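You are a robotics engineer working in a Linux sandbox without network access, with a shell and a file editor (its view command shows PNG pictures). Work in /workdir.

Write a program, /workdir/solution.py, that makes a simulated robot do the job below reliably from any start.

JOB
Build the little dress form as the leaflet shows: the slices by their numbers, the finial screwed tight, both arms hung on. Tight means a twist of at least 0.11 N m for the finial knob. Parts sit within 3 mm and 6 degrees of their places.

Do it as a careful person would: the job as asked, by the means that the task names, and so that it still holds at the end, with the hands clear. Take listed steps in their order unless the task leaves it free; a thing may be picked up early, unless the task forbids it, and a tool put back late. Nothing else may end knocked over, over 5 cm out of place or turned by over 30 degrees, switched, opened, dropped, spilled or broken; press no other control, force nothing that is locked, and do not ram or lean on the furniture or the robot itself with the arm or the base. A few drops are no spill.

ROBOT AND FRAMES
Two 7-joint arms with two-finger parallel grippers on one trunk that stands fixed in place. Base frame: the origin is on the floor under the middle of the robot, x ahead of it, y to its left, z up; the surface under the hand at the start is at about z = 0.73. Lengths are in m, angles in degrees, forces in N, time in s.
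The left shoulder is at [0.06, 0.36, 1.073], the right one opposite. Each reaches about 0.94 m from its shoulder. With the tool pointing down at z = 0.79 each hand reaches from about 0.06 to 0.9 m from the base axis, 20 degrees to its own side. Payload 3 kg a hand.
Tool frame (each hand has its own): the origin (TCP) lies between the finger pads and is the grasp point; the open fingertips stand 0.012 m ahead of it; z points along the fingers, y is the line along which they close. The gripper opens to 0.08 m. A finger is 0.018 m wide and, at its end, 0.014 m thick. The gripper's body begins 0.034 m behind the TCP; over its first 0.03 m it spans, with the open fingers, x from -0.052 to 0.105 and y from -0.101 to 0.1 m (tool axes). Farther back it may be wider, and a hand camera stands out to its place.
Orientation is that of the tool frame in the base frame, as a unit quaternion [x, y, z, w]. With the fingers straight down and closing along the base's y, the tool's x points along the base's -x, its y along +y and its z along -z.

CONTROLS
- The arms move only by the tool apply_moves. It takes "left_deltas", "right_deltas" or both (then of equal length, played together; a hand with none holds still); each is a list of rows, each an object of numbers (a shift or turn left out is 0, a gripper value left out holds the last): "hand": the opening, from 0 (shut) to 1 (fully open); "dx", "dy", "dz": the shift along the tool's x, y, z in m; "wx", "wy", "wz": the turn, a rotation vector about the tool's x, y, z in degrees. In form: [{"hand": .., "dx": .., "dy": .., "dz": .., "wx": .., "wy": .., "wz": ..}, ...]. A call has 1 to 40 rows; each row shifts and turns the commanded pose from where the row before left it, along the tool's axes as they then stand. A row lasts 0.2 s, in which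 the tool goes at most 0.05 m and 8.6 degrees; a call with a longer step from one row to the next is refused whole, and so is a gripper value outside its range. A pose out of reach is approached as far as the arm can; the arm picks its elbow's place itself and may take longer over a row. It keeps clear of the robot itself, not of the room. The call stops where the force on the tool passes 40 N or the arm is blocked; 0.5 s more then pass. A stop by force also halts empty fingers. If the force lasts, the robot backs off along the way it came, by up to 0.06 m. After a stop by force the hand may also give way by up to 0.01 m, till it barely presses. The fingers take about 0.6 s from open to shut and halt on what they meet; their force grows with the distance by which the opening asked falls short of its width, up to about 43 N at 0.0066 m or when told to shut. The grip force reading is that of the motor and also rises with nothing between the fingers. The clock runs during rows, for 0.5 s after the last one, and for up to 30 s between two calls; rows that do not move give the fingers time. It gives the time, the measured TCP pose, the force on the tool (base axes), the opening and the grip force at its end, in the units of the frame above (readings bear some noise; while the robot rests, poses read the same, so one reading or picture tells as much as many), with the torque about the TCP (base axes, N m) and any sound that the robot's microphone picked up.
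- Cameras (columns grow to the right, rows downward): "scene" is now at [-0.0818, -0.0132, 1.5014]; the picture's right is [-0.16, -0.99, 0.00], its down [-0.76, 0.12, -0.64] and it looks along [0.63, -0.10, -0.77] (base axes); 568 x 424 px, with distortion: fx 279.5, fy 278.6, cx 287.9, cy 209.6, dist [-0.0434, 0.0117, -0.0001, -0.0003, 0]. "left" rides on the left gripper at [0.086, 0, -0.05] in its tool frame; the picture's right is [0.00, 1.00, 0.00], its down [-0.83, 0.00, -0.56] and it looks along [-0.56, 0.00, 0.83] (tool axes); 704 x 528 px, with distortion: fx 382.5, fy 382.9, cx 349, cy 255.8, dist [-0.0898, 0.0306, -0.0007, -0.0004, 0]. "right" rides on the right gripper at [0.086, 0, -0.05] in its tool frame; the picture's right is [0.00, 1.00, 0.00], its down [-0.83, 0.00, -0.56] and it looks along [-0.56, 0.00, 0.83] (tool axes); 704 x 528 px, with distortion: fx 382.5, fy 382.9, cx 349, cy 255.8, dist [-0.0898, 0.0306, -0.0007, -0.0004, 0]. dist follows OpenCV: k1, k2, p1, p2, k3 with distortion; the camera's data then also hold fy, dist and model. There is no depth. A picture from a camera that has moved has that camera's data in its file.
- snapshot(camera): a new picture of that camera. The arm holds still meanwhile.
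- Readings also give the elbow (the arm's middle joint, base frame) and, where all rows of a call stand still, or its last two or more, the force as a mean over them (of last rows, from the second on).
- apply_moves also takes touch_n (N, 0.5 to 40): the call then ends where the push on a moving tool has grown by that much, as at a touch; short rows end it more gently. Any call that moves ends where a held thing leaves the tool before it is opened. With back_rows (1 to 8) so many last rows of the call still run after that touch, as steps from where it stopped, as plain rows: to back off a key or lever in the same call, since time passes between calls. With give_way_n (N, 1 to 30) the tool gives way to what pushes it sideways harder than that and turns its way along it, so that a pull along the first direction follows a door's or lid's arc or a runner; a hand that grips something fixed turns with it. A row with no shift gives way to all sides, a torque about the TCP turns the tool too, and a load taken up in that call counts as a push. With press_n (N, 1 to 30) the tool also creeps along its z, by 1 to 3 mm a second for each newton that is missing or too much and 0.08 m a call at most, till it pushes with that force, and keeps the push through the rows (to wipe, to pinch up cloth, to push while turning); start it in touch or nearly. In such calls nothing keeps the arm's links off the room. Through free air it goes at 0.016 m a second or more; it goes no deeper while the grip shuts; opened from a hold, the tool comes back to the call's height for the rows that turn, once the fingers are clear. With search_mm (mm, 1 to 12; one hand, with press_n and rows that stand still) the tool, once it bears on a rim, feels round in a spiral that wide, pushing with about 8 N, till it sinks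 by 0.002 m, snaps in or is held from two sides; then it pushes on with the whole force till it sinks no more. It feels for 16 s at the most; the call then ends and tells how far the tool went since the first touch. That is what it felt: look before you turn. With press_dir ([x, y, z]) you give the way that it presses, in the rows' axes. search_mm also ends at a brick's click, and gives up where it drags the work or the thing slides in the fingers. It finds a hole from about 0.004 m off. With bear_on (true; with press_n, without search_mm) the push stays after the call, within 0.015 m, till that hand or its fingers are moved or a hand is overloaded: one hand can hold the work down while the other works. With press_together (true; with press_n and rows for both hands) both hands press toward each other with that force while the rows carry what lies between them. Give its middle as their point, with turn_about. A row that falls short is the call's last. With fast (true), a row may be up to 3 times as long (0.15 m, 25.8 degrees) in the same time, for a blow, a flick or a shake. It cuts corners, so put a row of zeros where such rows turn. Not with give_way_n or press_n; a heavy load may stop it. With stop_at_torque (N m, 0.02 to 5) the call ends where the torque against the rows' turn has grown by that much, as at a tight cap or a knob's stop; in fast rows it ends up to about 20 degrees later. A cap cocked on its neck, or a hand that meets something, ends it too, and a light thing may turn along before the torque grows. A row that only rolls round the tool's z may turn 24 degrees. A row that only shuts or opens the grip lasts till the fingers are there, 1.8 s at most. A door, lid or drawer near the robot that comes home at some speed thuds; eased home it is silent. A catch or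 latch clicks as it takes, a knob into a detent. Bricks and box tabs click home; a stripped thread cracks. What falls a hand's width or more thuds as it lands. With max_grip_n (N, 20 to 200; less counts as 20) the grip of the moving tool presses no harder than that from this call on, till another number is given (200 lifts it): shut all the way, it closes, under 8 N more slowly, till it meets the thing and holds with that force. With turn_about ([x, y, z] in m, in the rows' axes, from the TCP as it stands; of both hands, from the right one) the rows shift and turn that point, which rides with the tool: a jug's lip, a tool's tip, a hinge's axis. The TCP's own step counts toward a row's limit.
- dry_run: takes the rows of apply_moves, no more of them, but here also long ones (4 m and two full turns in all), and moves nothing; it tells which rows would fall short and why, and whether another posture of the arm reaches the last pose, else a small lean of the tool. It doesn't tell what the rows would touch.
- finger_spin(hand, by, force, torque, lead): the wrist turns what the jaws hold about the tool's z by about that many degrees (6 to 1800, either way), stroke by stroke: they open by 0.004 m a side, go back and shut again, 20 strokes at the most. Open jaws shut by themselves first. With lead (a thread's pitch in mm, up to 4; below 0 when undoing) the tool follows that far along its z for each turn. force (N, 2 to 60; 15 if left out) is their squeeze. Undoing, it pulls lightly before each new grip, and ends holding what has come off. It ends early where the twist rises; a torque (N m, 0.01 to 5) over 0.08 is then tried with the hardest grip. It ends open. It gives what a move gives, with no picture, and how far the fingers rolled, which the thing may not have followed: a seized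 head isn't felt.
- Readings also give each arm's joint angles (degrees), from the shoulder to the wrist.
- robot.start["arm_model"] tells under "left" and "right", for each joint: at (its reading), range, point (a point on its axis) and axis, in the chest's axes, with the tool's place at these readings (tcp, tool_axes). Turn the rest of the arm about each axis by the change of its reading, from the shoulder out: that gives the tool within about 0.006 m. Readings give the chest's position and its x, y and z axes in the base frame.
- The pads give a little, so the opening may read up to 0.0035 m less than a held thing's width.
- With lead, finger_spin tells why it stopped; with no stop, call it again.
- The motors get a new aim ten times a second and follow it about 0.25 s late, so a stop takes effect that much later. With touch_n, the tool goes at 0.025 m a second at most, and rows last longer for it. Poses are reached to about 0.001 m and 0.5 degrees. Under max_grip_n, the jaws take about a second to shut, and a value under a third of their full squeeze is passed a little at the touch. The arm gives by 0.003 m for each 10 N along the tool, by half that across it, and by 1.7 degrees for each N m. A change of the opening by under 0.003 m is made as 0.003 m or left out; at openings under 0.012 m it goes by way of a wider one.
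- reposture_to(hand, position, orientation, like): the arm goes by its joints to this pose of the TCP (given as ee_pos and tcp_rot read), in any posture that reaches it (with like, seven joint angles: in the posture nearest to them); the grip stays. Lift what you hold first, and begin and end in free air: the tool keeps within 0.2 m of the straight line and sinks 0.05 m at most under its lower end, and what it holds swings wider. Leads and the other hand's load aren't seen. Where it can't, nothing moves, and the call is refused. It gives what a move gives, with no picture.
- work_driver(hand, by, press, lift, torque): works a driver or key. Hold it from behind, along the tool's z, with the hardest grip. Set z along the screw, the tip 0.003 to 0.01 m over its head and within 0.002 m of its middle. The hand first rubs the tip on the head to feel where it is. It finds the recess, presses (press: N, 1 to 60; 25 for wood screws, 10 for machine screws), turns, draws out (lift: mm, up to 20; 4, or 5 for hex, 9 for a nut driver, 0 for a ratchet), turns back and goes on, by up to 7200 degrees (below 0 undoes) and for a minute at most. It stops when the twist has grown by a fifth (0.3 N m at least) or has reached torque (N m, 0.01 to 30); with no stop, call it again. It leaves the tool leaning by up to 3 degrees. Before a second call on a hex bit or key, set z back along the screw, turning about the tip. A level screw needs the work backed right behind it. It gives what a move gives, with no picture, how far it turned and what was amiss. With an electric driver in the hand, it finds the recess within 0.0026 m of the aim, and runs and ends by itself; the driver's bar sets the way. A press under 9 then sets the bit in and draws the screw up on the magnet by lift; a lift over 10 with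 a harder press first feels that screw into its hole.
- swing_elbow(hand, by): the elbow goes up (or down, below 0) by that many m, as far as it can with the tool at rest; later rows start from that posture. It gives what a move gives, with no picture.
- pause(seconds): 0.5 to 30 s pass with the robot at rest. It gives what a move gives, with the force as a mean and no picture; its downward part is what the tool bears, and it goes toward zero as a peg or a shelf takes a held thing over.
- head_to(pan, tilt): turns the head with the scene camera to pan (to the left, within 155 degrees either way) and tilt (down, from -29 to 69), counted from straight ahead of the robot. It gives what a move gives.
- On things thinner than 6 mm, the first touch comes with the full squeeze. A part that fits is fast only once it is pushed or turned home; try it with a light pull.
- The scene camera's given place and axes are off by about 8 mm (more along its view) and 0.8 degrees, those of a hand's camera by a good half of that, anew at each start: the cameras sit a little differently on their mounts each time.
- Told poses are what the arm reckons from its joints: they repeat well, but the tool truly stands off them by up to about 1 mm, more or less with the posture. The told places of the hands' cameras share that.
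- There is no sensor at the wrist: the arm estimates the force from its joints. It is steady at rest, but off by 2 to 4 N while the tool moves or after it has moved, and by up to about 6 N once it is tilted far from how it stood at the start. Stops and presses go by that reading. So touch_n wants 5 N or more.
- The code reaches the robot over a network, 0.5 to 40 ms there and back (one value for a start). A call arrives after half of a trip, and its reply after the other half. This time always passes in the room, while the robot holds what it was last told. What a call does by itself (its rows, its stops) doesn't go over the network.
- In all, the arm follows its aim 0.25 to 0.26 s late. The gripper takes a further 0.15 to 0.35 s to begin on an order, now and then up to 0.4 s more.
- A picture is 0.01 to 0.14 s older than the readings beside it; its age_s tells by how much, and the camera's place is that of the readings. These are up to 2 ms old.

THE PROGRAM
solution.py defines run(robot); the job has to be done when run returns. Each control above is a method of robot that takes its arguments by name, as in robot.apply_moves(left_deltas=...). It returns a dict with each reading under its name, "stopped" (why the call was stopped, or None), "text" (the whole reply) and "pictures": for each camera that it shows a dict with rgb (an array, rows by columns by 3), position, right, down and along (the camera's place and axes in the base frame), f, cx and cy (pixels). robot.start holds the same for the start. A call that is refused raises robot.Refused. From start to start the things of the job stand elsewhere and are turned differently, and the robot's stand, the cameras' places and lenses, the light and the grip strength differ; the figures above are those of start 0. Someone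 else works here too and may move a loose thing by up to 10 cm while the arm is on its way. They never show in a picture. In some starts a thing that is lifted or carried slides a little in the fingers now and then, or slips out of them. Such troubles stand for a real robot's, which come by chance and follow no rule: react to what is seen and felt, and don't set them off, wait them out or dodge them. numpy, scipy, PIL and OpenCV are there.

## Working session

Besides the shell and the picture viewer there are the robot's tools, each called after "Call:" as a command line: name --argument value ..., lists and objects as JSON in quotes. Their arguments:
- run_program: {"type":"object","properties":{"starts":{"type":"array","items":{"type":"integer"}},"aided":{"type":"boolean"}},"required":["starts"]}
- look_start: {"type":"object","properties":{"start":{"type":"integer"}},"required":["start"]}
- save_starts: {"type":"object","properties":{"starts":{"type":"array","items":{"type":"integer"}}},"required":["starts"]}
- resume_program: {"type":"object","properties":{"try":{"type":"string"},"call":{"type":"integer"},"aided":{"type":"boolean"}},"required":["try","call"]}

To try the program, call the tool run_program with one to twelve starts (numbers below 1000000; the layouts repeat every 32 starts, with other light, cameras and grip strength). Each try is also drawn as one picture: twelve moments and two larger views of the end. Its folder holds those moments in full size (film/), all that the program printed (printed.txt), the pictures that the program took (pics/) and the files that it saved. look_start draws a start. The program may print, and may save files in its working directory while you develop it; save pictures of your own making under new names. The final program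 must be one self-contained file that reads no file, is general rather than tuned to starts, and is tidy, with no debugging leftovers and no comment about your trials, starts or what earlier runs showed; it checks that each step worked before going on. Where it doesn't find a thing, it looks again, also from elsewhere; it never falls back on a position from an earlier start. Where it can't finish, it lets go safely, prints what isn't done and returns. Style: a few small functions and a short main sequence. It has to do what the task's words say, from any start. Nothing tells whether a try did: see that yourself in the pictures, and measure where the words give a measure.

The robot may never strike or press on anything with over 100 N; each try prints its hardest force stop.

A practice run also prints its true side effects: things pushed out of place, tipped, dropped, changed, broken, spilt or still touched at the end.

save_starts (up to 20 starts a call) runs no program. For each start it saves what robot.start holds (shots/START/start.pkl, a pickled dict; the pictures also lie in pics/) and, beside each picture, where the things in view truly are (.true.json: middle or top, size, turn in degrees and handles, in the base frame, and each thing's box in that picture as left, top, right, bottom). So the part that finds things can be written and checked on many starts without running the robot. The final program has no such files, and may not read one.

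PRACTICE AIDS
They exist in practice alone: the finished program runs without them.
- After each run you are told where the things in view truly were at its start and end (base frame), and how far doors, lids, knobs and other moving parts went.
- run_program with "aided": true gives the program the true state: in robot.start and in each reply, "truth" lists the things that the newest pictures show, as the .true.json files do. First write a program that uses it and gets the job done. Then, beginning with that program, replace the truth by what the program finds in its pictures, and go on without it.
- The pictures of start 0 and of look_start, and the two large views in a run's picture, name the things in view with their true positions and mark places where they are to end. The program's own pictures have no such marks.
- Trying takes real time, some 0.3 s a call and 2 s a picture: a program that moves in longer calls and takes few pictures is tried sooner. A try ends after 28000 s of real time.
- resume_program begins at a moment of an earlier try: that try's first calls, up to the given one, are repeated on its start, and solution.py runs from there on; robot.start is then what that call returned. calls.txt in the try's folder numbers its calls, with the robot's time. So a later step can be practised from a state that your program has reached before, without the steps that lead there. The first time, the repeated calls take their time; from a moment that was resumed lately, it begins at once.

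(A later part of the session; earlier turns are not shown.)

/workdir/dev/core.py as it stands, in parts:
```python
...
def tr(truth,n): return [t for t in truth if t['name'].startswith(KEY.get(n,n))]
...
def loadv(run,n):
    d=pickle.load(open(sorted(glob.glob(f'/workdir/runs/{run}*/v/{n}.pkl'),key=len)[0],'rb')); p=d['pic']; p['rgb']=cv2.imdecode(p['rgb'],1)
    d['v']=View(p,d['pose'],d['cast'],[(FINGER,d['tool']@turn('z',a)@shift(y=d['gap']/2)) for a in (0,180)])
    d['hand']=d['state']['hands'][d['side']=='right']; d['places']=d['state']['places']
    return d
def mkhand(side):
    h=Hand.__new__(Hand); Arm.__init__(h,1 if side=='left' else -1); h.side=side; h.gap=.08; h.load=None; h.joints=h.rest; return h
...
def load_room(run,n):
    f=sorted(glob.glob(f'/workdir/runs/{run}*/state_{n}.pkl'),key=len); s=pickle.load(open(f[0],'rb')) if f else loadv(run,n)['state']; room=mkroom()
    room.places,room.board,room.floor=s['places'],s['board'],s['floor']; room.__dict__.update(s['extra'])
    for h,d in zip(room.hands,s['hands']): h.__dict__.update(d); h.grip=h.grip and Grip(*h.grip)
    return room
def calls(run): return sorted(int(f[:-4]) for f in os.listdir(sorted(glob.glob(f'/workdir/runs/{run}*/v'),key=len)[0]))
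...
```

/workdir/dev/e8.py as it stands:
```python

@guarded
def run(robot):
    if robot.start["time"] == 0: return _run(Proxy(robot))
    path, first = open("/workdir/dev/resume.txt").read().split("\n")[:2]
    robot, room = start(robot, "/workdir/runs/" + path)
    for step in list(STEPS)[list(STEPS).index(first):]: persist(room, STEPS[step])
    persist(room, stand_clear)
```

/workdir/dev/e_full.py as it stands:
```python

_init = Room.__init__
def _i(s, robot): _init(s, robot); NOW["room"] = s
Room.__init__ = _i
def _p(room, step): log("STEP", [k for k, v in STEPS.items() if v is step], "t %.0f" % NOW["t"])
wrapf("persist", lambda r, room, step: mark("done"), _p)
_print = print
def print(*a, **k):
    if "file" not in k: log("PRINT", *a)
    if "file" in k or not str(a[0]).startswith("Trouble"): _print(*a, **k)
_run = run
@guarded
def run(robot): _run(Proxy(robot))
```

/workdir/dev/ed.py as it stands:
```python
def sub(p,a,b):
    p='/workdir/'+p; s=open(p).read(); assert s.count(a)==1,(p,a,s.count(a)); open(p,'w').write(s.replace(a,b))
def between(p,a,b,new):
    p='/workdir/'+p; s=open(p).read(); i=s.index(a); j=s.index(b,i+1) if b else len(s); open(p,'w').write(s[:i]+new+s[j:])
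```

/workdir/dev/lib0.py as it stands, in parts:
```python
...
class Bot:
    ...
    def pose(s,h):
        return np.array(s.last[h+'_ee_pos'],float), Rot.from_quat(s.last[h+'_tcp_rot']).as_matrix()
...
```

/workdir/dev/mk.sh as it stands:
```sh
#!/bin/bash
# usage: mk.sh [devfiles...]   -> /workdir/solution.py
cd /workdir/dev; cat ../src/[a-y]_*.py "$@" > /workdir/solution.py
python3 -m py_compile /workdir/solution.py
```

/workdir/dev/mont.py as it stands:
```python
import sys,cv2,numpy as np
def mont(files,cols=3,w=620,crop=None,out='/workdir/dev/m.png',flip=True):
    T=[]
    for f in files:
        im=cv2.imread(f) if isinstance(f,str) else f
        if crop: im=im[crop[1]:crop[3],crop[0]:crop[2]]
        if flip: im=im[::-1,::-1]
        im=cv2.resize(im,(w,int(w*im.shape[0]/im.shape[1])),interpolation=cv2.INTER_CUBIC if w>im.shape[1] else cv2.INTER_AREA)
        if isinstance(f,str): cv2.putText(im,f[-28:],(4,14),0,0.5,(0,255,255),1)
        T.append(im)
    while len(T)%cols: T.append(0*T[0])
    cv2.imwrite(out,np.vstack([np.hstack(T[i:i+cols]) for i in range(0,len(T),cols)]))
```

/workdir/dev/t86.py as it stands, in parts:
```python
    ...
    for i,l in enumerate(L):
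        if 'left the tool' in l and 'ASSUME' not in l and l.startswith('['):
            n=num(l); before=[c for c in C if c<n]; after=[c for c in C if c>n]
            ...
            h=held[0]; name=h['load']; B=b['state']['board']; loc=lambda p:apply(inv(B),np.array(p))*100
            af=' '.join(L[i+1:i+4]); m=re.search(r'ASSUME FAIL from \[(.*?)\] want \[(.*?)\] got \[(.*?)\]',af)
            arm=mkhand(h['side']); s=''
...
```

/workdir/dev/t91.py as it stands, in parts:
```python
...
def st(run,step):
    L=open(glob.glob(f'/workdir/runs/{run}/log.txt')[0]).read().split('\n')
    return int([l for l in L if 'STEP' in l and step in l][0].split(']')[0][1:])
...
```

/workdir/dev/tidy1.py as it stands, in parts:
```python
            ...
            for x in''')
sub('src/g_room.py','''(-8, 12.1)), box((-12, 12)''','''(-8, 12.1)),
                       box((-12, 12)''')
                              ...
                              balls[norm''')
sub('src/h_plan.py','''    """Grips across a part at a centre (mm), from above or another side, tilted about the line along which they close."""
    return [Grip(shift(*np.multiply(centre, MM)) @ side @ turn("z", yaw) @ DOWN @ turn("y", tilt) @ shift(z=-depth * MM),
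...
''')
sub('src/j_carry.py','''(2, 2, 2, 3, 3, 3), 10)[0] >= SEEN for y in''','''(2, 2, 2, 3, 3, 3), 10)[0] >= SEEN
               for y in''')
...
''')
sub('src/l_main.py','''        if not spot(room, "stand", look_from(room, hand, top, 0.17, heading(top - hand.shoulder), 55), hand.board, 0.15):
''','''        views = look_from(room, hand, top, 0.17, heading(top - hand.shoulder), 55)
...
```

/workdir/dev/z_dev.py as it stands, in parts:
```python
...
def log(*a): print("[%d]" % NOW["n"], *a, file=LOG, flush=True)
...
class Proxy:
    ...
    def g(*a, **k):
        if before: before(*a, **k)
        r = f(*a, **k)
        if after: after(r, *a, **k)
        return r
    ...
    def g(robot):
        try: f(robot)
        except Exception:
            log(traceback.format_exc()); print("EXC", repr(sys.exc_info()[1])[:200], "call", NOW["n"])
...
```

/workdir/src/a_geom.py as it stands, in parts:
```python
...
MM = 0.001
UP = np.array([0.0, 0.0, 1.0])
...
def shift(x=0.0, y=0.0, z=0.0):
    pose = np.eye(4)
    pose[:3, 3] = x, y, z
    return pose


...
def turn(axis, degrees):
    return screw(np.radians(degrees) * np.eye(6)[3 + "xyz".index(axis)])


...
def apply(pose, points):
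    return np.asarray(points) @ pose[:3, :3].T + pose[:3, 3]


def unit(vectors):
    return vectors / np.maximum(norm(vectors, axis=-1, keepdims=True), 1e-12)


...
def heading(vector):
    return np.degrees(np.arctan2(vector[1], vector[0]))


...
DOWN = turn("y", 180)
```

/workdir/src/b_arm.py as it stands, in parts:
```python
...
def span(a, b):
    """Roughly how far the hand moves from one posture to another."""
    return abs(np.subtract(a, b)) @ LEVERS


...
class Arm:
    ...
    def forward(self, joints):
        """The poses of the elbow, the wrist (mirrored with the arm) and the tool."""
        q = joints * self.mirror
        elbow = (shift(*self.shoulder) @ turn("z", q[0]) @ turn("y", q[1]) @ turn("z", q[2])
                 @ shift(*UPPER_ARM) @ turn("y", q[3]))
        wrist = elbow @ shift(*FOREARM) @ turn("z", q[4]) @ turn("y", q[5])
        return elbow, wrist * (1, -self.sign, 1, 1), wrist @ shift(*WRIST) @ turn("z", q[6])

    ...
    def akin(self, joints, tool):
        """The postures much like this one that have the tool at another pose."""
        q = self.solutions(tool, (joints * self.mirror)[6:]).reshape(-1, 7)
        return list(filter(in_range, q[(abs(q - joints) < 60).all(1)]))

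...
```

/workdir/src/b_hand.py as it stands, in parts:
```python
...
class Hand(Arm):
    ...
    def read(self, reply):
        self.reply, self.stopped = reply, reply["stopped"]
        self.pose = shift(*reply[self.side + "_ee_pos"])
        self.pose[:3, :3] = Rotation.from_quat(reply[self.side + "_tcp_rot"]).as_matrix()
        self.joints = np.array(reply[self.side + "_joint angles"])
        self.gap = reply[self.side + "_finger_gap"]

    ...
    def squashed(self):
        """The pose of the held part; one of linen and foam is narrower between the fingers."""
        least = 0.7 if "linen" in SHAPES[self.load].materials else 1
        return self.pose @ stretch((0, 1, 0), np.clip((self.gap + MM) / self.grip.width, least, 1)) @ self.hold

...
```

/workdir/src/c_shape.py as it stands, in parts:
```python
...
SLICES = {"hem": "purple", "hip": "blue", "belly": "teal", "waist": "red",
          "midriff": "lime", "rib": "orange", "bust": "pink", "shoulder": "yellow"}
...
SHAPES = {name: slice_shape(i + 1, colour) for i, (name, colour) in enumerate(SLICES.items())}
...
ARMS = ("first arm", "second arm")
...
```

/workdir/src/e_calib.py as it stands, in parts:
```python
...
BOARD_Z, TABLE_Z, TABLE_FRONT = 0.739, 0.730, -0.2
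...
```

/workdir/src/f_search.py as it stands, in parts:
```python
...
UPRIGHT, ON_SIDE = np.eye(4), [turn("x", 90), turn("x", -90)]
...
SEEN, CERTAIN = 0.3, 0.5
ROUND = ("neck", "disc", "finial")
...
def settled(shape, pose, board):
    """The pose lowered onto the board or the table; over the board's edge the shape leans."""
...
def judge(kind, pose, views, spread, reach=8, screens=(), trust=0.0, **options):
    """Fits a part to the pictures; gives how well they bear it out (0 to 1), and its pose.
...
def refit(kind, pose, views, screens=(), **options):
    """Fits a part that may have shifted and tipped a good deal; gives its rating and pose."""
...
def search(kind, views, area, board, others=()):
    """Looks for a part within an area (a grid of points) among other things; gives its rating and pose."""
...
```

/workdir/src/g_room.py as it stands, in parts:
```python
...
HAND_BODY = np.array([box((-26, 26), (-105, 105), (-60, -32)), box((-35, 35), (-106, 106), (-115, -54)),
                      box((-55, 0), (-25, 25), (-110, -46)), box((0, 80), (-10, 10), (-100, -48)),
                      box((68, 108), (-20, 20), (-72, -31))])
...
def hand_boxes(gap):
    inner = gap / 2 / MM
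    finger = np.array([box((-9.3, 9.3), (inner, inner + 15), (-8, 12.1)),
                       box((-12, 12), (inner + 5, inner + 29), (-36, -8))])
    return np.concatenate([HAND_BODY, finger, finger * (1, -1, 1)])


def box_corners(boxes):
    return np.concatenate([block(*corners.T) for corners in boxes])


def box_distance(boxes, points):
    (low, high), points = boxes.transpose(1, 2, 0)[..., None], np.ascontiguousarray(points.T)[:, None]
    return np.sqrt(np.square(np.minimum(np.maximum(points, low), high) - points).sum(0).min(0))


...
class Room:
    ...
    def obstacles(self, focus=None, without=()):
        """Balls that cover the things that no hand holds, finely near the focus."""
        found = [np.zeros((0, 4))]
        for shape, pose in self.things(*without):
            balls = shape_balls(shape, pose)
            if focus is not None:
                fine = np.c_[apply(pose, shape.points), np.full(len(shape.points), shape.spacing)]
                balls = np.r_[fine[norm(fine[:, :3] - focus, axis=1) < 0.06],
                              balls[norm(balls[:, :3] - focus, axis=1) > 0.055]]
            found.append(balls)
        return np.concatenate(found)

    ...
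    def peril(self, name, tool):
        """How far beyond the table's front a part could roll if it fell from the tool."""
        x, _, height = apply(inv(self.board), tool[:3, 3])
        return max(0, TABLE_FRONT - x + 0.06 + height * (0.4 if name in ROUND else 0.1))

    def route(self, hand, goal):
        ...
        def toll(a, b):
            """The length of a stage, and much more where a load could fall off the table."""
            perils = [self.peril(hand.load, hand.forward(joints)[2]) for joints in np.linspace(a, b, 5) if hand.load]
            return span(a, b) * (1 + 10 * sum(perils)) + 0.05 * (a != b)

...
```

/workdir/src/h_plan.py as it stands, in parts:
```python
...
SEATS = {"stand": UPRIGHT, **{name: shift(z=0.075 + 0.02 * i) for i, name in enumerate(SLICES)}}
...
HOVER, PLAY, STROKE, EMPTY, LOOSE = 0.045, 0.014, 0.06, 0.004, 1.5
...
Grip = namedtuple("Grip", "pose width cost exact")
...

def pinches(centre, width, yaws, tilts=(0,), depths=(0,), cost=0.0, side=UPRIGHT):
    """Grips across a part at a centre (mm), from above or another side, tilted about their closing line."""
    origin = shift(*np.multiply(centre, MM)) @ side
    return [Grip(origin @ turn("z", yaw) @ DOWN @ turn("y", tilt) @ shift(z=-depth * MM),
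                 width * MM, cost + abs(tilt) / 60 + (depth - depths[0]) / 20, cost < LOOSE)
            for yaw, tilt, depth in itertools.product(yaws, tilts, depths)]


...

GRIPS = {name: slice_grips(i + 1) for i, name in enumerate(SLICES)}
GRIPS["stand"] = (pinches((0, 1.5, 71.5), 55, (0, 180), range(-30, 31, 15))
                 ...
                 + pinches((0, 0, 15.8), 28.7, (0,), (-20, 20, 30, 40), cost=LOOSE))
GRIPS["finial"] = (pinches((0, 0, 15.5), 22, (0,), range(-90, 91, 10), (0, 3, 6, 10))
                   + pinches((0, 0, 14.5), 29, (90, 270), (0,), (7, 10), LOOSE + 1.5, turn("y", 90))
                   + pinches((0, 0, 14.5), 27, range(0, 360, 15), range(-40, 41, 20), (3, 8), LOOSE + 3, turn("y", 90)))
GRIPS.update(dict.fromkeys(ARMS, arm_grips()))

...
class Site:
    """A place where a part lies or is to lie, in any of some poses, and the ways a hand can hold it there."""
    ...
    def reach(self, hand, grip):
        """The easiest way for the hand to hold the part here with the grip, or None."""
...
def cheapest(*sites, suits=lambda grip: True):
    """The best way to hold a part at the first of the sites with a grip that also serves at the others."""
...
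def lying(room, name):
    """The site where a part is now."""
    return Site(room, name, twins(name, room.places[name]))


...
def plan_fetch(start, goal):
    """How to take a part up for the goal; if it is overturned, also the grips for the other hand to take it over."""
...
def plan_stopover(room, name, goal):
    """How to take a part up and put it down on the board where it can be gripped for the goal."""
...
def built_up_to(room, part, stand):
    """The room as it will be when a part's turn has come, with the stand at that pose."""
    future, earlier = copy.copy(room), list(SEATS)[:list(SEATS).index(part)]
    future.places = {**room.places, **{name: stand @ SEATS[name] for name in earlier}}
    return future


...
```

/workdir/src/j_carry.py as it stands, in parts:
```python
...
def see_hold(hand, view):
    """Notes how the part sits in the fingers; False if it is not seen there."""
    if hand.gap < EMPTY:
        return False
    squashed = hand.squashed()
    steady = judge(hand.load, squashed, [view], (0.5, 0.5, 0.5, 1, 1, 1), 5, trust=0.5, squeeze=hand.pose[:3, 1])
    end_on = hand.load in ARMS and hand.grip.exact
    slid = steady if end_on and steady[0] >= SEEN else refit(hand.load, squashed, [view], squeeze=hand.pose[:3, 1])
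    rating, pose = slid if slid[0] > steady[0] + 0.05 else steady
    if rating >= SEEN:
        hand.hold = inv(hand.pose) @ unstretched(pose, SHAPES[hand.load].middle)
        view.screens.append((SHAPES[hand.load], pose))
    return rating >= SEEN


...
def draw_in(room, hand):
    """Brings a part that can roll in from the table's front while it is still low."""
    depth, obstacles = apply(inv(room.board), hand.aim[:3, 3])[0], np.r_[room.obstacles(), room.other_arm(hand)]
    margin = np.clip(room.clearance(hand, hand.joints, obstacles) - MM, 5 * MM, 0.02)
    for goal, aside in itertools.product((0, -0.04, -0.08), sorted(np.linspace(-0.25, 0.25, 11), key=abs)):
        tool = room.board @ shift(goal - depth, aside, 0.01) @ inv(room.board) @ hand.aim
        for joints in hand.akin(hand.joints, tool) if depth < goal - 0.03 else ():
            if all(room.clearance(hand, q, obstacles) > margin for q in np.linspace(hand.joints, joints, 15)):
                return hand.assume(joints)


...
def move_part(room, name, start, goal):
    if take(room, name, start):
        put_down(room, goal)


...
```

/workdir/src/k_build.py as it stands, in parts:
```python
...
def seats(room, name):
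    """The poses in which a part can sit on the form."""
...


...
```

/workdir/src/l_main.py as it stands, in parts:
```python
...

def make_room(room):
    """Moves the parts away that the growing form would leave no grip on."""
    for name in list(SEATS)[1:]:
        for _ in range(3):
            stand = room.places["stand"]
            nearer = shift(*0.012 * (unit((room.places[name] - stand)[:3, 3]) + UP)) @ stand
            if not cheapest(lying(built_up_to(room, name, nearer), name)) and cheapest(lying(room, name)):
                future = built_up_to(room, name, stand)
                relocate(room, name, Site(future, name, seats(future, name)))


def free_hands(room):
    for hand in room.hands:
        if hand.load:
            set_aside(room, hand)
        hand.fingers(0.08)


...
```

```bash
cd /workdir/dev; grep -h -A14 "TAKE stand" ../runs/052_*/log.txt | grep "move\|fingers" | head -8 | cut -c1-170; cat > t93.py <<'E'
from core import *
from t91 import st
room=load_room('052_start120',st('052_start120','mounting the finial'))
S=room.places['stand']; boxes=hand_boxes(0)
upper=np.concatenate([np.c_[apply(room.places[n],SHAPES[n].points),np.zeros(len(SHAPES[n].points))] for n in room.mounted]); upper=upper[upper[:,2]>BOARD_Z+.03]
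points=apply(S,SHAPES['stand'].points); middle=S[:3,3]
for rel in (0,45,90):
  yaw=heading(S[:3,0])+rel; print('rel',rel)
  for tilt in range(0,61,10):
    row=[]
    for facing in range(0,181,15):
        way, tool = turn("z", yaw)[:3, 0], turn("z", yaw + facing) @ DOWN @ turn("y", tilt)
        tips = apply(tool, box_corners(boxes[len(HAND_BODY)::2]))
        low=tips[tips[:,2]<tips[:,2].min()+.006]
        behind = middle + way * (-.065 - np.max(low @ way))
        tool = shift(*behind[:2], BOARD_Z+.002 - tips[:, 2].min()) @ tool
        fl=apply(tool,box_corners(HAND_BODY))[:,2].min()-BOARD_Z
        c=box_distance(boxes,apply(inv(tool),upper[:,:3])).min()
        b=(cdist(apply(tool,np.outer((-.14,-.19,-.24),UP)),upper[:,:3]).min(1)-(.06,.065,.06)).min()
        row.append('  -  ' if fl<.002 else '%2d/%2d'%(c*1e3,min(b*1e3,99)))
    print(tilt,' '.join(row))
print('negative')
for rel in (0,45,90):
  yaw=heading(S[:3,0])+rel; print('rel',rel)
  for tilt in (-10,-15,-20):
    row=[]
    for facing in range(0,91,15):
        way, tool = turn("z", yaw)[:3, 0], turn("z", yaw + facing) @ DOWN @ turn("y", tilt)
        tips = apply(tool, box_corners(boxes[len(HAND_BODY)::2]))
        low=tips[tips[:,2]<tips[:,2].min()+.006]
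        behind = middle + way * (-.065 - np.max(low @ way))
        tool = shift(*behind[:2], BOARD_Z+.002 - tips[:, 2].min()) @ tool
        fl=apply(tool,box_corners(HAND_BODY))[:,2].min()-BOARD_Z
        c=box_distance(boxes,apply(inv(tool),upper[:,:3])).min()
        b=(cdist(apply(tool,np.outer((-.14,-.19,-.24),UP)),upper[:,:3]).min(1)-(.06,.065,.06)).min()
        row.append('  -  ' if fl<.002 else '%2d/%2d'%(c*1e3,min(b*1e3,99)))
    print(tilt,' '.join(row))
E
python3 t93.py
```

```text
[96]   fingers 69 {} F[-1.4  1.1  2.7] M[ 0.03 -0.01  0.07] gap 69.0/0
[97]   move r {} err [ 0.12  0.11  0.05  0.04  0.22 -0.19] F[-1.4  1.   2.6] M[ 0.05 -0.01  0.08] gap 69.0/0
[98]   move r {'touch_n': 8} err [ 0.12 -0.19  0.25  0.04  0.22 -0.19] F[-0.3 -0.8  4.1] M[0.27 0.06 0.2 ] gap 69.0/0
[99]   fingers 0 {'max_grip_n': 200} F[1.5 1.4 3.3] M[0.19 0.06 0.25] gap 55.0/26
[100]   move r {} err [ 0.22 -0.59 -0.95 -0.07  0.23 -0.19] F[ -0.4  -0.8 -12.8] M[ 0.06  0.23 -0.21] gap 55.0/25
[55]   fingers 69 {} F[ 1.1 -0.8  1.9] M[-0.02  0.16  0.01] gap 69.0/0
[56]   move l {} err [-0.15 -0.2  -0.61  0.06 -0.17 -0.13] F[ 0.2 -0.3  1.9] M[-0.04  0.05 -0.05] gap 69.0/0
[57]   move l {'touch_n': 8} err [-0.05  0.1   0.49  0.14 -0.09 -0.13] F[0.9 0.  1.8] M[-0.04  0.07 -0.11] gap 69.0/0
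rel 0
0  0/-35  0/-31  0/-29  0/-27  0/-27  0/-28  0/-29  0/-28  0/-27  0/-27  0/-29  0/-31  0/-35
10  0/-61  0/-62  0/-54  0/-44  0/-35  0/-27  0/-20  0/-11  0/-4  0/ 0  0/ 1  0/ 1  0/-1
20  0/-64  0/-64  0/-55  0/-38  0/-23  0/-10  0/ 1  0/10  0/15  0/18  0/18  0/17  0/14
30  0/-58  0/-61  0/-44  0/-27  0/-11  0/ 2  0/14  0/24  0/32  0/37  0/39  0/39  0/36
40  0/-53  0/-57  0/-38  0/-21  0/-4  0/12  0/26  0/38  5/48  0/54  0/57  0/58  0/55
50  0/-56  0/-50  0/-32  0/-12  0/ 5  0/22  0/38  6/51  7/62  0/69  0/74  0/74  0/72
60   -     -     -     -     -     -     -     -     -     -     -     -     -  
rel 45
0  0/-29  0/-26  0/-23  0/-22  0/-21  0/-22  0/-24  0/-22  0/-21  0/-22  0/-23  0/-26  0/-29
10  0/-62  0/-61  0/-54  0/-46  0/-37  0/-29  0/-22  0/-11  0/-3  0/ 2  0/ 5  0/ 6  0/ 4
20  0/-62  0/-64  0/-64  0/-49  0/-33  0/-18  0/-5  0/ 5  0/13  0/17  0/18  0/17  0/15
30  0/-63  0/-56  0/-52  0/-35  0/-18  0/-2  0/10  0/22  0/31  4/37  0/40  0/41  0/40
40  0/-56  0/-53  0/-43  0/-30  0/-13  0/ 4  0/21  0/35  4/45  6/54  0/59  0/61  0/60
50  0/-49  0/-41  0/-32  0/-20  0/-4  0/13  0/31  0/47 11/59  9/69  0/75  0/77  0/77
60   -     -     -     -     -     -     -     -     -     -     -     -     -  
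rel 90
0  0/-23  0/-19  0/-17  0/-15  0/-15  0/-15  0/-17  0/-15  0/-15  0/-15  0/-17  0/-19  0/-23
10  0/-57  0/-52  0/-46  0/-38  0/-29  0/-21  0/-14  0/-3  0/ 4  0/10  0/13  0/13  0/11
20  0/-64  0/-64  0/-63  0/-49  0/-31  0/-15  0/ 0  0/10  0/19  0/23  0/25  0/24  0/22
30  0/-60  0/-63  0/-55  0/-36  0/-16  0/ 0  0/15  0/28  0/38  0/46  0/49  0/50  0/48
40  0/-57  0/-58  0/-50  0/-33  0/-13  0/ 6  0/25  0/41  5/54  0/64  0/69  0/71  0/69
50  0/-42  0/-46  0/-42  0/-25  0/-6  0/14  0/34  0/52 12/67  7/79  1/86  0/89  0/88
60   -     -     -     -     -     -     -     -     -     -     -     -     -  
negative
rel 0
-10  0/-1  0/ 1  0/ 1  0/ 0  0/-5  0/-12  0/-22
-15  0/16  0/18  0/17  0/14  0/ 8  0/-1  0/-12
-20  0/14  0/17  0/17  0/16  0/13  0/ 7  0/-2
rel 45
-10  0/ 4  0/ 7  0/ 8  0/ 6  0/ 2  0/-4  0/-14
-15  0/19  3/23  1/23  0/21  0/15  0/ 6  0/-5
-20  0/15  0/19  0/21  0/21  0/19  0/13  0/ 4
rel 90
-10  3/11  2/13  3/13  0/10  0/ 5  0/-3  0/-13
-15  8/26  7/28  7/27  0/24  0/16  0/ 5  0/-7
-20  0/22  0/24  0/25  0/23  0/19  0/11  0/ 0
```

```bash
cd /workdir/dev; cat > t94.py <<'E'
from core import *
from t91 import st
def extra():
    G=GRIPS['finial']; base=pinches((0, 0, 14.5), 27, range(0, 360, 15), range(-40, 41, 20), (3, 8), LOOSE + 3, turn("y", 102.5))
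    G+=base
    G+=[g._replace(pose=g.pose@shift(x),cost=g.cost+.5) for g in G if not g.exact and g.width==.027 for x in (-.005,.005)]
extra()
for run in sys.argv[1:]:
    room0=load_room(run,st(run,'mounting the finial')); rng=np.random.default_rng(0)
    for h in room0.hands: h.joints=h.rest
    S=room0.places['stand']; print(run)
    for dx in np.arange(.24,.07,-.04):
        row=[]
        for dy in np.arange(.08,-.09,-.04):
            room=copy.copy(room0); room.places=dict(room0.places); room.mounted=list(room0.mounted)
            p=settled(SHAPES['finial'],shift(*(S[:3,3]+(dx,dy,0)))@turn('z',rng.uniform(0,360))@turn('y',77.5)@shift(*-SHAPES['finial'].middle),room.board)
            l=apply(inv(room.places['leaflet']),apply(p,SHAPES['finial'].corners))
            if abs(l[:,1]).min()<.21 and l[:,0].max()>-.096:
                if l[:,0].max()>-.056: row.append('.'); continue
                p=shift(*room.places['leaflet'][:3,0]*(-.096-l[:,0].max()))@p; c='|'
            else: c=''
            room.places['finial']=p; t0=time.time()
            for k in (0,2,4,6,8,10):
                for n in room0.mounted[len(room0.mounted)-k:]: room.places.pop(n,None)
                site=lying(room,'finial')
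                if any(site.reach(h,g) for g in GRIPS['finial'] for h in room.hands): row.append(c+str(k)); break
            else: row.append(c+'X')
            row[-1]+='(%.0fs)'%(time.time()-t0)
        print('%5.2f'%(S[0,3]+dx),' '.join('%9s'%r for r in row),flush=True)
E
(timeout 570 python3 t94.py 052_start120 052_start113  > o1.txt 2>&1 &) ; timeout 570 python3 t94.py 052_start112 052_start115 > o2.txt 2>&1; sleep 2; cat o1.txt o2.txt
```

```text
052_start120
 0.85     0(0s)    X(22s)   |X(25s)  |10(23s)   |8(18s)
 0.81     0(0s)    6(11s)     0(3s)     6(6s)     0(0s)
 0.77     0(0s)     0(1s)     0(2s)     0(0s)     0(1s)
 0.73     0(0s)     0(2s)     0(2s)     0(1s)     0(1s)
 0.69     0(0s)     0(6s)    6(41s)    4(24s)     0(0s)
052_start113
 0.88         .   |X(23s)         .         .         .
 0.84    X(29s)   |X(16s)    X(24s)    |6(6s)    |0(1s)
 0.80     0(0s)     0(2s)    6(23s)     0(1s)    X(32s)
 0.76     0(0s)     0(2s)    6(15s)     0(5s)     0(0s)
 0.72     0(1s)    6(32s)   10(46s)    4(23s)     0(1s)
052_start112
 0.78         .   |X(45s)   |8(45s)   |8(33s)   |8(28s)
 0.74    6(26s)    6(22s)    8(33s)    6(18s)     0(0s)
 0.70     0(2s)     0(9s)    2(19s)     0(2s)     0(1s)
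 0.66     0(0s)     0(0s)     0(3s)     0(0s)     0(0s)
 0.62     0(0s)     0(0s)    6(48s)     0(1s)     0(1s)
052_start115
 0.92         .         .         .         .         .
 0.88         .         .         .         .         .
 0.84   |8(28s)   |X(34s)   |X(25s)   |X(29s)   |X(25s)
```

```bash
cd /workdir/dev; cat > t95.py <<'E'
from core import *
import re
H={'left':mkhand('left'),'right':mkhand('right')}
seen=set()
for f in sorted(glob.glob('/workdir/runs/0*/log.txt')):
    L=open(f).read().split('\n'); name=None; run=f.split('/')[-2]
    for i,l in enumerate(L):
        m=re.search(r'TAKE (.*?) (left|right)',l)
        if m: name=m.group(1)
        if 'left the tool' in l and 'ASSUME FAIL' in l:
            a=[np.array(x.split(),float) for x in re.findall(r'\[([-\d\. ]{15,})\]',l)[:3]]
            side='right' if 'right hand' in l else 'left'; h=H[side]
            P=[h.forward(q)[2][:3,3] for q in a]; n=int(l.split(']')[0][1:])
            pos=None
            try:
                for c in calls(run):
                    if c>n:
                        t=tr(loadv(run,c)['truth'],name if name not in ARMS else 'arm')
                        if t: pos=min((np.array(x['centre']) for x in t),key=lambda c:norm((c-P[2])[:2])); break
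            except Exception as e: pass
            key=(run[4:],name,round(P[2][0],2))
            if key in seen: continue
            seen.add(key)
            print(run,n,name,'at',P[2],'move',P[1]-P[0],'frac %.2f'%(span(a[0],a[2])/span(a[0],a[1])),'roll',None if pos is None else (pos-P[2])[:2])
E
python3 t95.py; head -c 1500 ../runs/052_start120/calls.txt; sed -n 556,566p ../runs/052_start120/calls.txt | cut -c1-200
```

```text
027_start1 262 rib at [0.59 0.13 0.87] move [-0.07 -0.36  0.24] frac 0.28 roll [0.01 0.01]
027_start16 171 midriff at [ 0.45 -0.31  0.88] move [0.16 0.25 0.21] frac 0.26 roll [-0.   -0.01]
027_start16 236 rib at [0.61 0.09 0.93] move [-0.04 -0.39  0.24] frac 0.53 roll [0.   0.01]
037_start3 83 hem at [ 0.65 -0.18  1.02] move [ 0.03 -0.03  0.21] frac 1.09 roll [ 0.02 -0.02]
039_start11 436 disc at [0.43 0.04 1.02] move [ 0.17 -0.09  0.28] frac 0.39 roll [-0.01  0.04]
039_start5 278 rib at [0.73 0.17 1.  ] move [-0.18 -0.48 -0.02] frac 0.54 roll [-0.01 -0.01]
039_start5 658 second arm at [ 0.77 -0.24  1.09] move [-0.    0.2   0.02] frac 0.80 roll [0.03 0.02]
041_start13 89 hem at [ 0.72 -0.1   1.05] move [0.03 0.06 0.27] frac 0.89 roll [0.02 0.03]
041_start16 405 rib at [0.62 0.16 0.88] move [ 0.03 -0.18  0.1 ] frac 0.64 roll [-0. -0.]
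043_start19 350 neck at [0.53 0.15 1.16] move [0.04 0.04 0.36] frac 1.12 roll [0.04 0.02]
044_start29 409 shoulder at [ 0.54 -0.25  0.93] move [0.18 0.18 0.15] frac 0.81 roll [0.01 0.  ]
045_start20 439 neck at [ 0.53 -0.16  1.09] move [ 0.02  0.06 -0.05] frac 0.84 roll [0.03 0.  ]
045_start26 452 finial at [0.54 0.03 0.96] move [0.08 0.03 0.13] frac 0.72 roll [-0.02  0.09]
045_start26 491 finial at [ 0.49 -0.02  1.  ] move [-0.02 -0.14  0.23] frac 1.05 roll [-0.05 -0.07]
045_start5 350 shoulder at [ 0.61 -0.22  0.92] move [0.17 0.18 0.17] frac 0.69 roll [ 0.01 -0.01]
046_start39 138 belly at [ 0.58 -0.33  0.87] move [0.02 0.14 0.04] frac 0.33 roll [-0.   -0.01]
046_start45 558 finial at [ 0.67 -0.11  1.12] move [0.06 0.01 0.33] frac 1.05 roll [ 0.12 -0.11]
048_start43 299 midriff at [ 0.42 -0.18  0.96] move [ 0.12  0.11 -0.01] frac 0.91 roll [0.01 0.01]
048_start43 679 second arm at [ 0.5  -0.16  1.11] move [-0.1   0.19  0.08] frac 0.50 roll [-0.02  0.03]
049_start34 470 finial at [0.5  0.1  1.03] move [0.04 0.04 0.33] frac 0.80 roll [0.1  0.11]
052_start113 163 hip at [0.58 0.25 0.86] move [ 0.13 -0.17  0.12] frac 0.44 roll [-0.01  0.02]
052_start114 433 neck at [ 0.55 -0.22  0.95] move [-0.04 -0.1  -0.05] frac 0.99 roll [-0.   -0.06]
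052_start114 622 first arm at [ 0.74 -0.24  1.01] move [-0.05  0.08 -0.03] frac 0.25 roll [-0.05 -0.01]
052_start114 768 second arm at [ 0.78 -0.28  1.07] move [-0.02  0.26 -0.  ] frac 0.69 roll [0.02 0.03]
052_start119 336 shoulder at [ 0.58 -0.19  0.92] move [0.18 0.35 0.28] frac 0.35 roll [-0. -0.]
052_start119 368 shoulder at [ 0.65 -0.06  0.98] move [0.05 0.26 0.4 ] frac 0.54 roll [ 0.01 -0.  ]
052_start120 562 finial at [ 0.79 -0.08  1.1 ] move [ 0.05 -0.01  0.36] frac 0.84 roll [0.05 0.04]
052_start121 633 first arm at [ 0.73 -0.21  1.27] move [-0.06 -0.05  0.56] frac 0.71 roll [ 0.06 -0.02]
1 2.2 s reposture_to
2 4.0 s reposture_to
3 5.1 s head_to
4 5.1 s snapshot
5 8.8 s apply_moves
6 11.1 s reposture_to
7 12.1 s pause
8 12.2 s snapshot
9 13.6 s reposture_to
10 14.7 s pause
11 14.7 s snapshot
12 17.6 s reposture_to
13 18.6 s pause
14 18.6 s snapshot
15 21.4 s reposture_to
16 22.5 s pause
17 22.5 s snapshot
18 25.3 s reposture_to
19 26.3 s pause
20 26.3 s snapshot
21 27.1 s apply_moves
22 29.2 s reposture_to
23 31.2 s reposture_to
24 33.3 s reposture_to
25 34.3 s pause
26 34.3 s snapshot
27 36.8 s reposture_to
28 37.8 s pause
29 37.8 s snapshot
30 41.7 s reposture_to
31 42.7 s pause
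32 42.8 s snapshot
33 45.9 s reposture_to
34 46.9 s pause
35 47.0 s snapshot
36 49.9 s reposture_to
37 50.9 s pause
38 50.9 s snapshot
39 81.7 s apply_moves
40 83.5 s reposture_to
41 85.3 s reposture_to
42 86.3 s pause
43 86.3 s snapshot
44 89.5 s reposture_to
45 90.5 s pause
46 90.5 s snapshot
47 95.6 s reposture_to
48 96.7 s pause
49 96.7 s snapshot
50 99.2 s apply_moves
51 100.8 s reposture_to
52 101.8 s pause
53 101.9 s snapshot
54 103.4 s apply_moves
55 104.3 s apply_moves
56 107.0 s apply_moves
57 108.7 s apply_moves
58 110.2 s apply_moves
59 111.2 s pause
60 111.2 s snapshot
61 113.2 s reposture_to
62 114.2 s pause
63 114.3 s snapshot
64 115.7 s apply_moves
65 117.3 s apply_moves
66 118.9 s apply_moves
67 120.8 s apply_moves
68 121.9 s pause
69 121.9 s snapshot
70 123.3 s apply_moves
71 125.3 s reposture_to
72 126.3 s pause
73 126.3 s snapshot
74 146.6 s apply_moves
75 148.2 s556 864.5 s apply_moves
557 867.2 s apply_moves
558 868.3 s apply_moves
559 869.8 s apply_moves
560 870.9 s pause
561 870.9 s snapshot
562 873.8 s reposture_to
563 874.5 s apply_moves
564 875.3 s apply_moves
565 876.6 s apply_moves
566 877.3 s apply_moves
```

```bash
cd /workdir/dev; cat ed.py; cp -r ../src ../dev/src_052; cat > e.py <<'E'
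from ed import *
sub('src/j_carry.py','''    squashed = hand.squashed()
    steady = judge(hand.load, squashed, [view], (0.5, 0.5, 0.5, 1, 1, 1), 5, trust=0.5, squeeze=hand.pose[:3, 1])
    end_on = hand.load in ARMS and hand.grip.exact
    slid = steady if end_on and steady[0] >= SEEN else refit(hand.load, squashed, [view], squeeze=hand.pose[:3, 1])
''','''    squashed, across, end_on = hand.squashed(), hand.pose[:3, 1], hand.load in ARMS and hand.grip.exact
    steady = judge(hand.load, squashed, [view], (0.5, 0.5, 0.5, 1, 1, 1), 5, trust=0.5 + 0.3 * end_on, squeeze=across)
    slid = steady if end_on and steady[0] >= SEEN else refit(hand.load, squashed, [view], squeeze=across)
''')
sub('src/h_plan.py','''def pinches(centre, width, yaws, tilts=(0,), depths=(0,), cost=0.0, side=UPRIGHT):''','''def pinches(centre, width, yaws, tilts=(0,), depths=(0,), cost=0.0, side=UPRIGHT, asides=(0,)):''')
sub('src/h_plan.py','''    return [Grip(origin @ turn("z", yaw) @ DOWN @ turn("y", tilt) @ shift(z=-depth * MM),
                 width * MM, cost + abs(tilt) / 60 + (depth - depths[0]) / 20, cost < LOOSE)
            for yaw, tilt, depth in itertools.product(yaws, tilts, depths)]
''','''    return [Grip(origin @ turn("z", yaw) @ DOWN @ turn("y", tilt) @ shift(aside * MM, 0, -depth * MM),
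                 width * MM, cost + abs(tilt) / 60 + (depth - depths[0]) / 20 + abs(aside) / 5, cost < LOOSE)
            for yaw, tilt, depth, aside in itertools.product(yaws, tilts, depths, asides)]
''')
between('src/h_plan.py','GRIPS["finial"] = ','GRIPS.update(dict.fromkeys(ARMS','''GRIPS["finial"] = pinches((0, 0, 15.5), 22, (0,), range(-90, 91, 10), (0, 3, 6, 10)) + finial_end_grips()
''')
sub('src/h_plan.py','''GRIPS = {name: slice''','''def finial_end_grips():
    """Grips along and aslant a finial that lies on its side, level or with its foot down."""
    centre, grips = (0, 0, 14.5), []
    for side in (turn("y", 90), turn("y", 102.5)):
        grips += pinches(centre, 29, (90, 270), (0,), (7, 10), LOOSE + 1.5, side)
        grips += pinches(centre, 27, range(0, 360, 15), range(-40, 41, 20), (3, 8), LOOSE + 3, side, (0, -5, 5))
    return grips


GRIPS = {name: slice''')
sub('src/g_room.py','np.full(len(shape.points), shape.spacing)]','np.full(len(shape.points), min(shape.spacing, 2 * MM))]')
sub('src/g_room.py','''        """How far beyond the table's front a part could roll if it fell from the tool."""
        x, _, height = apply(inv(self.board), tool[:3, 3])
        return max(0, TABLE_FRONT - x + 0.06 + height * (0.4 if name in ROUND else 0.1))
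''','''        """How far a part could roll if it fell from the tool: off the table's front or, less bad, behind the board."""
        x, _, height = apply(inv(self.board), tool[:3, 3])
        return max(0, TABLE_FRONT + abs(x) + 0.06 + height * (0.4 if name in ROUND else 0.1)) * (1 if x < 0 else 0.5)
''')
sub('src/g_room.py','and much more where a load could fall off the table.','and much more where a load that fell could be lost.')
sub('src/j_carry.py',"""Brings a part that can roll in from the table's front while it is still low.""","Brings a part that can roll toward the middle of the board while it is still low.")
sub('src/j_carry.py','''    for goal, aside in itertools.product((0, -0.04, -0.08), sorted(np.linspace(-0.25, 0.25, 11), key=abs)):
        tool = room.board @ shift(goal - depth, aside, 0.01) @ inv(room.board) @ hand.aim
        for joints in hand.akin(hand.joints, tool) if depth < goal - 0.03 else ():
''','''    for short, aside in itertools.product((0, 0.04, 0.08), sorted(np.linspace(-0.25, 0.25, 11), key=abs)):
        tool = room.board @ shift(np.sign(depth) * short - depth, aside, 0.01) @ inv(room.board) @ hand.aim
        for joints in hand.akin(hand.joints, tool) if abs(depth) > short + 0.03 else ():
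''')
between('src/l_main.py','def make_room','def free_hands','''def make_room(room):
    """Moves the parts that could not be taken straight to the form, while that is not yet in the way."""
    stand = room.places["stand"]
    for name in list(SEATS)[1:]:
        for _ in range(3):
            nearer = shift(*0.012 * (unit((room.places[name] - stand)[:3, 3]) + UP)) @ stand
            future = built_up_to(room, name, stand)
            start, goal = lying(built_up_to(room, name, nearer), name), Site(future, name, seats(future, name))
            reaches = not plan_fetch(start, goal) and plan_stopover(room, name, goal)
            if not reaches:
                break
            move_part(room, name, *reaches)


''')
E
python3 e.py; cd ..; diff -r src dev/src_052 | head -120; cd dev; cat > t96.py <<'E'
from core import *
from t91 import st
for d in sys.argv[1:]:
    run=os.path.basename(d)
    try: room=load_room(run,st(run,'making room'))
    except Exception as e: continue
    o=[]; t0=time.time(); stand=room.places['stand']
    for name in list(SEATS)[1:]:
        nearer = shift(*0.012 * (unit((room.places[name] - stand)[:3, 3]) + UP)) @ stand
        future = built_up_to(room, name, stand)
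        start, goal = lying(built_up_to(room, name, nearer), name), Site(future, name, seats(future, name))
        if not plan_fetch(start, goal):
            r=plan_stopover(room, name, goal)
            o.append('%s(%s%s) %s'%(name,'direct' if plan_fetch(lying(future,name),goal) else 'no', '' if cheapest(start) else ' nogrip', r and 'w%.0f c%.1f'%(r[0].grip.width*1e3,r[0].grip.cost)))
    puts=[l.split()[0]+' '.join(l.split()[-7:-4]) for l in open(d+'/log.txt') if ' PUT ' in l]
    print(run,'%.0fs'%(time.time()-t0),o,'| was',puts,flush=True)
E
(timeout 560 python3 t96.py ../runs/052_start11[2-9] ../runs/049* > o1.txt 2>&1 &) ; timeout 560 python3 t96.py ../runs/052_start12* ../runs/048* ../runs/046* > o2.txt 2>&1; sleep 20; cat o1.txt o2.txt
```

```text
def sub(p,a,b):
    p='/workdir/'+p; s=open(p).read(); assert s.count(a)==1,(p,a,s.count(a)); open(p,'w').write(s.replace(a,b))
def between(p,a,b,new):
    p='/workdir/'+p; s=open(p).read(); i=s.index(a); j=s.index(b,i+1) if b else len(s); open(p,'w').write(s[:i]+new+s[j:])
diff -r src/g_room.py dev/src_052/g_room.py
81c81
<                 fine = np.c_[apply(pose, shape.points), np.full(len(shape.points), min(shape.spacing, 2 * MM))]
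---
>                 fine = np.c_[apply(pose, shape.points), np.full(len(shape.points), shape.spacing)]
118c118
<         """How far a part could roll if it fell from the tool: off the table's front or, less bad, behind the board."""
---
>         """How far beyond the table's front a part could roll if it fell from the tool."""
120c120
<         return max(0, TABLE_FRONT + abs(x) + 0.06 + height * (0.4 if name in ROUND else 0.1)) * (1 if x < 0 else 0.5)
---
>         return max(0, TABLE_FRONT - x + 0.06 + height * (0.4 if name in ROUND else 0.1))
128c128
<             """The length of a stage, and much more where a load that fell could be lost."""
---
>             """The length of a stage, and much more where a load could fall off the table."""
diff -r src/h_plan.py dev/src_052/h_plan.py
17c17
< def pinches(centre, width, yaws, tilts=(0,), depths=(0,), cost=0.0, side=UPRIGHT, asides=(0,)):
---
> def pinches(centre, width, yaws, tilts=(0,), depths=(0,), cost=0.0, side=UPRIGHT):
20,22c20,22
<     return [Grip(origin @ turn("z", yaw) @ DOWN @ turn("y", tilt) @ shift(aside * MM, 0, -depth * MM),
<                  width * MM, cost + abs(tilt) / 60 + (depth - depths[0]) / 20 + abs(aside) / 5, cost < LOOSE)
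<             for yaw, tilt, depth, aside in itertools.product(yaws, tilts, depths, asides)]
---
>     return [Grip(origin @ turn("z", yaw) @ DOWN @ turn("y", tilt) @ shift(z=-depth * MM),
>                  width * MM, cost + abs(tilt) / 60 + (depth - depths[0]) / 20, cost < LOOSE)
>             for yaw, tilt, depth in itertools.product(yaws, tilts, depths)]
54,62d53
< def finial_end_grips():
<     """Grips along and aslant a finial that lies on its side, level or with its foot down."""
<     centre, grips = (0, 0, 14.5), []
<     for side in (turn("y", 90), turn("y", 102.5)):
<         grips += pinches(centre, 29, (90, 270), (0,), (7, 10), LOOSE + 1.5, side)
<         grips += pinches(centre, 27, range(0, 360, 15), range(-40, 41, 20), (3, 8), LOOSE + 3, side, (0, -5, 5))
<     return grips
< 
< 
72c63,65
< GRIPS["finial"] = pinches((0, 0, 15.5), 22, (0,), range(-90, 91, 10), (0, 3, 6, 10)) + finial_end_grips()
---
> GRIPS["finial"] = (pinches((0, 0, 15.5), 22, (0,), range(-90, 91, 10), (0, 3, 6, 10))
>                    + pinches((0, 0, 14.5), 29, (90, 270), (0,), (7, 10), LOOSE + 1.5, turn("y", 90))
>                    + pinches((0, 0, 14.5), 27, range(0, 360, 15), range(-40, 41, 20), (3, 8), LOOSE + 3, turn("y", 90)))
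diff -r src/j_carry.py dev/src_052/j_carry.py
9,11c9,12
<     squashed, across, end_on = hand.squashed(), hand.pose[:3, 1], hand.load in ARMS and hand.grip.exact
<     steady = judge(hand.load, squashed, [view], (0.5, 0.5, 0.5, 1, 1, 1), 5, trust=0.5 + 0.3 * end_on, squeeze=across)
<     slid = steady if end_on and steady[0] >= SEEN else refit(hand.load, squashed, [view], squeeze=across)
---
>     squashed = hand.squashed()
>     steady = judge(hand.load, squashed, [view], (0.5, 0.5, 0.5, 1, 1, 1), 5, trust=0.5, squeeze=hand.pose[:3, 1])
>     end_on = hand.load in ARMS and hand.grip.exact
>     slid = steady if end_on and steady[0] >= SEEN else refit(hand.load, squashed, [view], squeeze=hand.pose[:3, 1])
37c38
<     """Brings a part that can roll toward the middle of the board while it is still low."""
---
>     """Brings a part that can roll in from the table's front while it is still low."""
40,42c41,43
<     for short, aside in itertools.product((0, 0.04, 0.08), sorted(np.linspace(-0.25, 0.25, 11), key=abs)):
<         tool = room.board @ shift(np.sign(depth) * short - depth, aside, 0.01) @ inv(room.board) @ hand.aim
<         for joints in hand.akin(hand.joints, tool) if abs(depth) > short + 0.03 else ():
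---
>     for goal, aside in itertools.product((0, -0.04, -0.08), sorted(np.linspace(-0.25, 0.25, 11), key=abs)):
>         tool = room.board @ shift(goal - depth, aside, 0.01) @ inv(room.board) @ hand.aim
>         for joints in hand.akin(hand.joints, tool) if depth < goal - 0.03 else ():
diff -r src/l_main.py dev/src_052/l_main.py
23,24c23
<     """Moves the parts that could not be taken straight to the form, while that is not yet in the way."""
<     stand = room.places["stand"]
---
>     """Moves the parts away that the growing form would leave no grip on."""
26a26
>             stand = room.places["stand"]
28,33c28,30
<             future = built_up_to(room, name, stand)
<             start, goal = lying(built_up_to(room, name, nearer), name), Site(future, name, seats(future, name))
<             reaches = not plan_fetch(start, goal) and plan_stopover(room, name, goal)
<             if not reaches:
<                 break
<             move_part(room, name, *reaches)
---
>             if not cheapest(lying(built_up_to(room, name, nearer), name)) and cheapest(lying(room, name)):
>                 future = built_up_to(room, name, stand)
>                 relocate(room, name, Site(future, name, seats(future, name)))
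052_start112 7s ['neck(direct nogrip) w30 c0.0'] | was ['[64]0.74] right w30', '[535]0.83] right w22', '[587]0.83] right w22', '[647]0.83] right w22', '[709]0.83] right w22', '[770]0.83] right w22']
052_start113 3s ['belly(no) w11 c2.0'] | was ['[102]0.74] right w55', '[228]0.74] right w11']
052_start114 5s ['neck(no nogrip) w30 c0.1'] | was ['[61]0.74] left w55', '[89]0.74] right w30', '[809]0.75] right w17']
052_start115 2s [] | was []
052_start116 38s ['finial(no nogrip) w22 c1.6'] | was ['[66]0.75] right w22']
052_start117 3s [] | was ['[64]0.74] left w55']
052_start118 4s [] | was []
052_start119 4s [] | was ['[63]0.74] left w55']
049_start33 6s [] | was []
049_start34 4s [] | was ['[62]0.74] left w55']
049_start35 3s [] | was ['[66]0.74] left w55']
049_start47 5s ['belly(no) w11 c2.0'] | was ['[132]0.74] right w11']
049_start49 4s ['belly(no) w11 c2.0'] | was ['[61]0.74] right w55', '[158]0.74] right w11']
049_start50 7s ['neck(no nogrip) w30 c0.0'] | was ['[62]0.74] right w30']
052_start120 31s ['belly(no) w11 c2.0', 'finial(no) w22 c1.8'] | was ['[60]0.74] right w55', '[156]0.74] right w11', '[561]0.75] right w27']
052_start121 14s ['finial(no) w27 c5.4'] | was ['[68]0.74] left w55', '[539]0.75] left w27', '[694]0.75] right w19']
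052_start122 3s [] | was []
052_start123 5s ['hem(direct) w57 c0.5', 'belly(no) w11 c2.0'] | was ['[211]0.74] right w11']
046_start37 3s [] | was ['[101]0.74] left w55']
046_start38 2s [] | was ['[69]0.74] left w55']
046_start39 9s ['first arm(direct) w22 c0.8'] | was []
046_start43 6s ['belly(no) w11 c2.5'] | was ['[121]0.74] left w57', '[132]0.74] left w57', '[142]0.74] left w57', '[152]0.74] left w57', '[162]0.74] left w57', '[172]0.74] left w57', '[182]0.74] left w57', '[192]0.74] left w57', '[202]0.74] left w57', '[212]0.74] left w57', '[222]0.74] left w57']
046_start45 3s ['belly(no) w52 c1.5'] | was ['[94]0.74] left w55', '[196]0.74] right w52', '[589]0.75] right w27']
046_start60 30s ['disc(direct nogrip) w29 c1.8', 'finial(no) w29 c3.1'] | was ['[63]0.74] left w38', '[88]0.74] left w29', '[477]0.75] left w29']
```

```bash
cd /workdir/dev; cat > e.py <<'E'
from ed import *
sub('src/l_main.py','''    for name in list(SEATS)[1:]:
        for _ in range(3):
            nearer''','''    for name in (*SLICES, *ROUND):
        for _ in range(3):
            nearer''')
E
python3 e.py; ./mk.sh z_dev.py e_full.py e8.py; awk 'length>120' ../src/*.py
```

```text
(no output)
```

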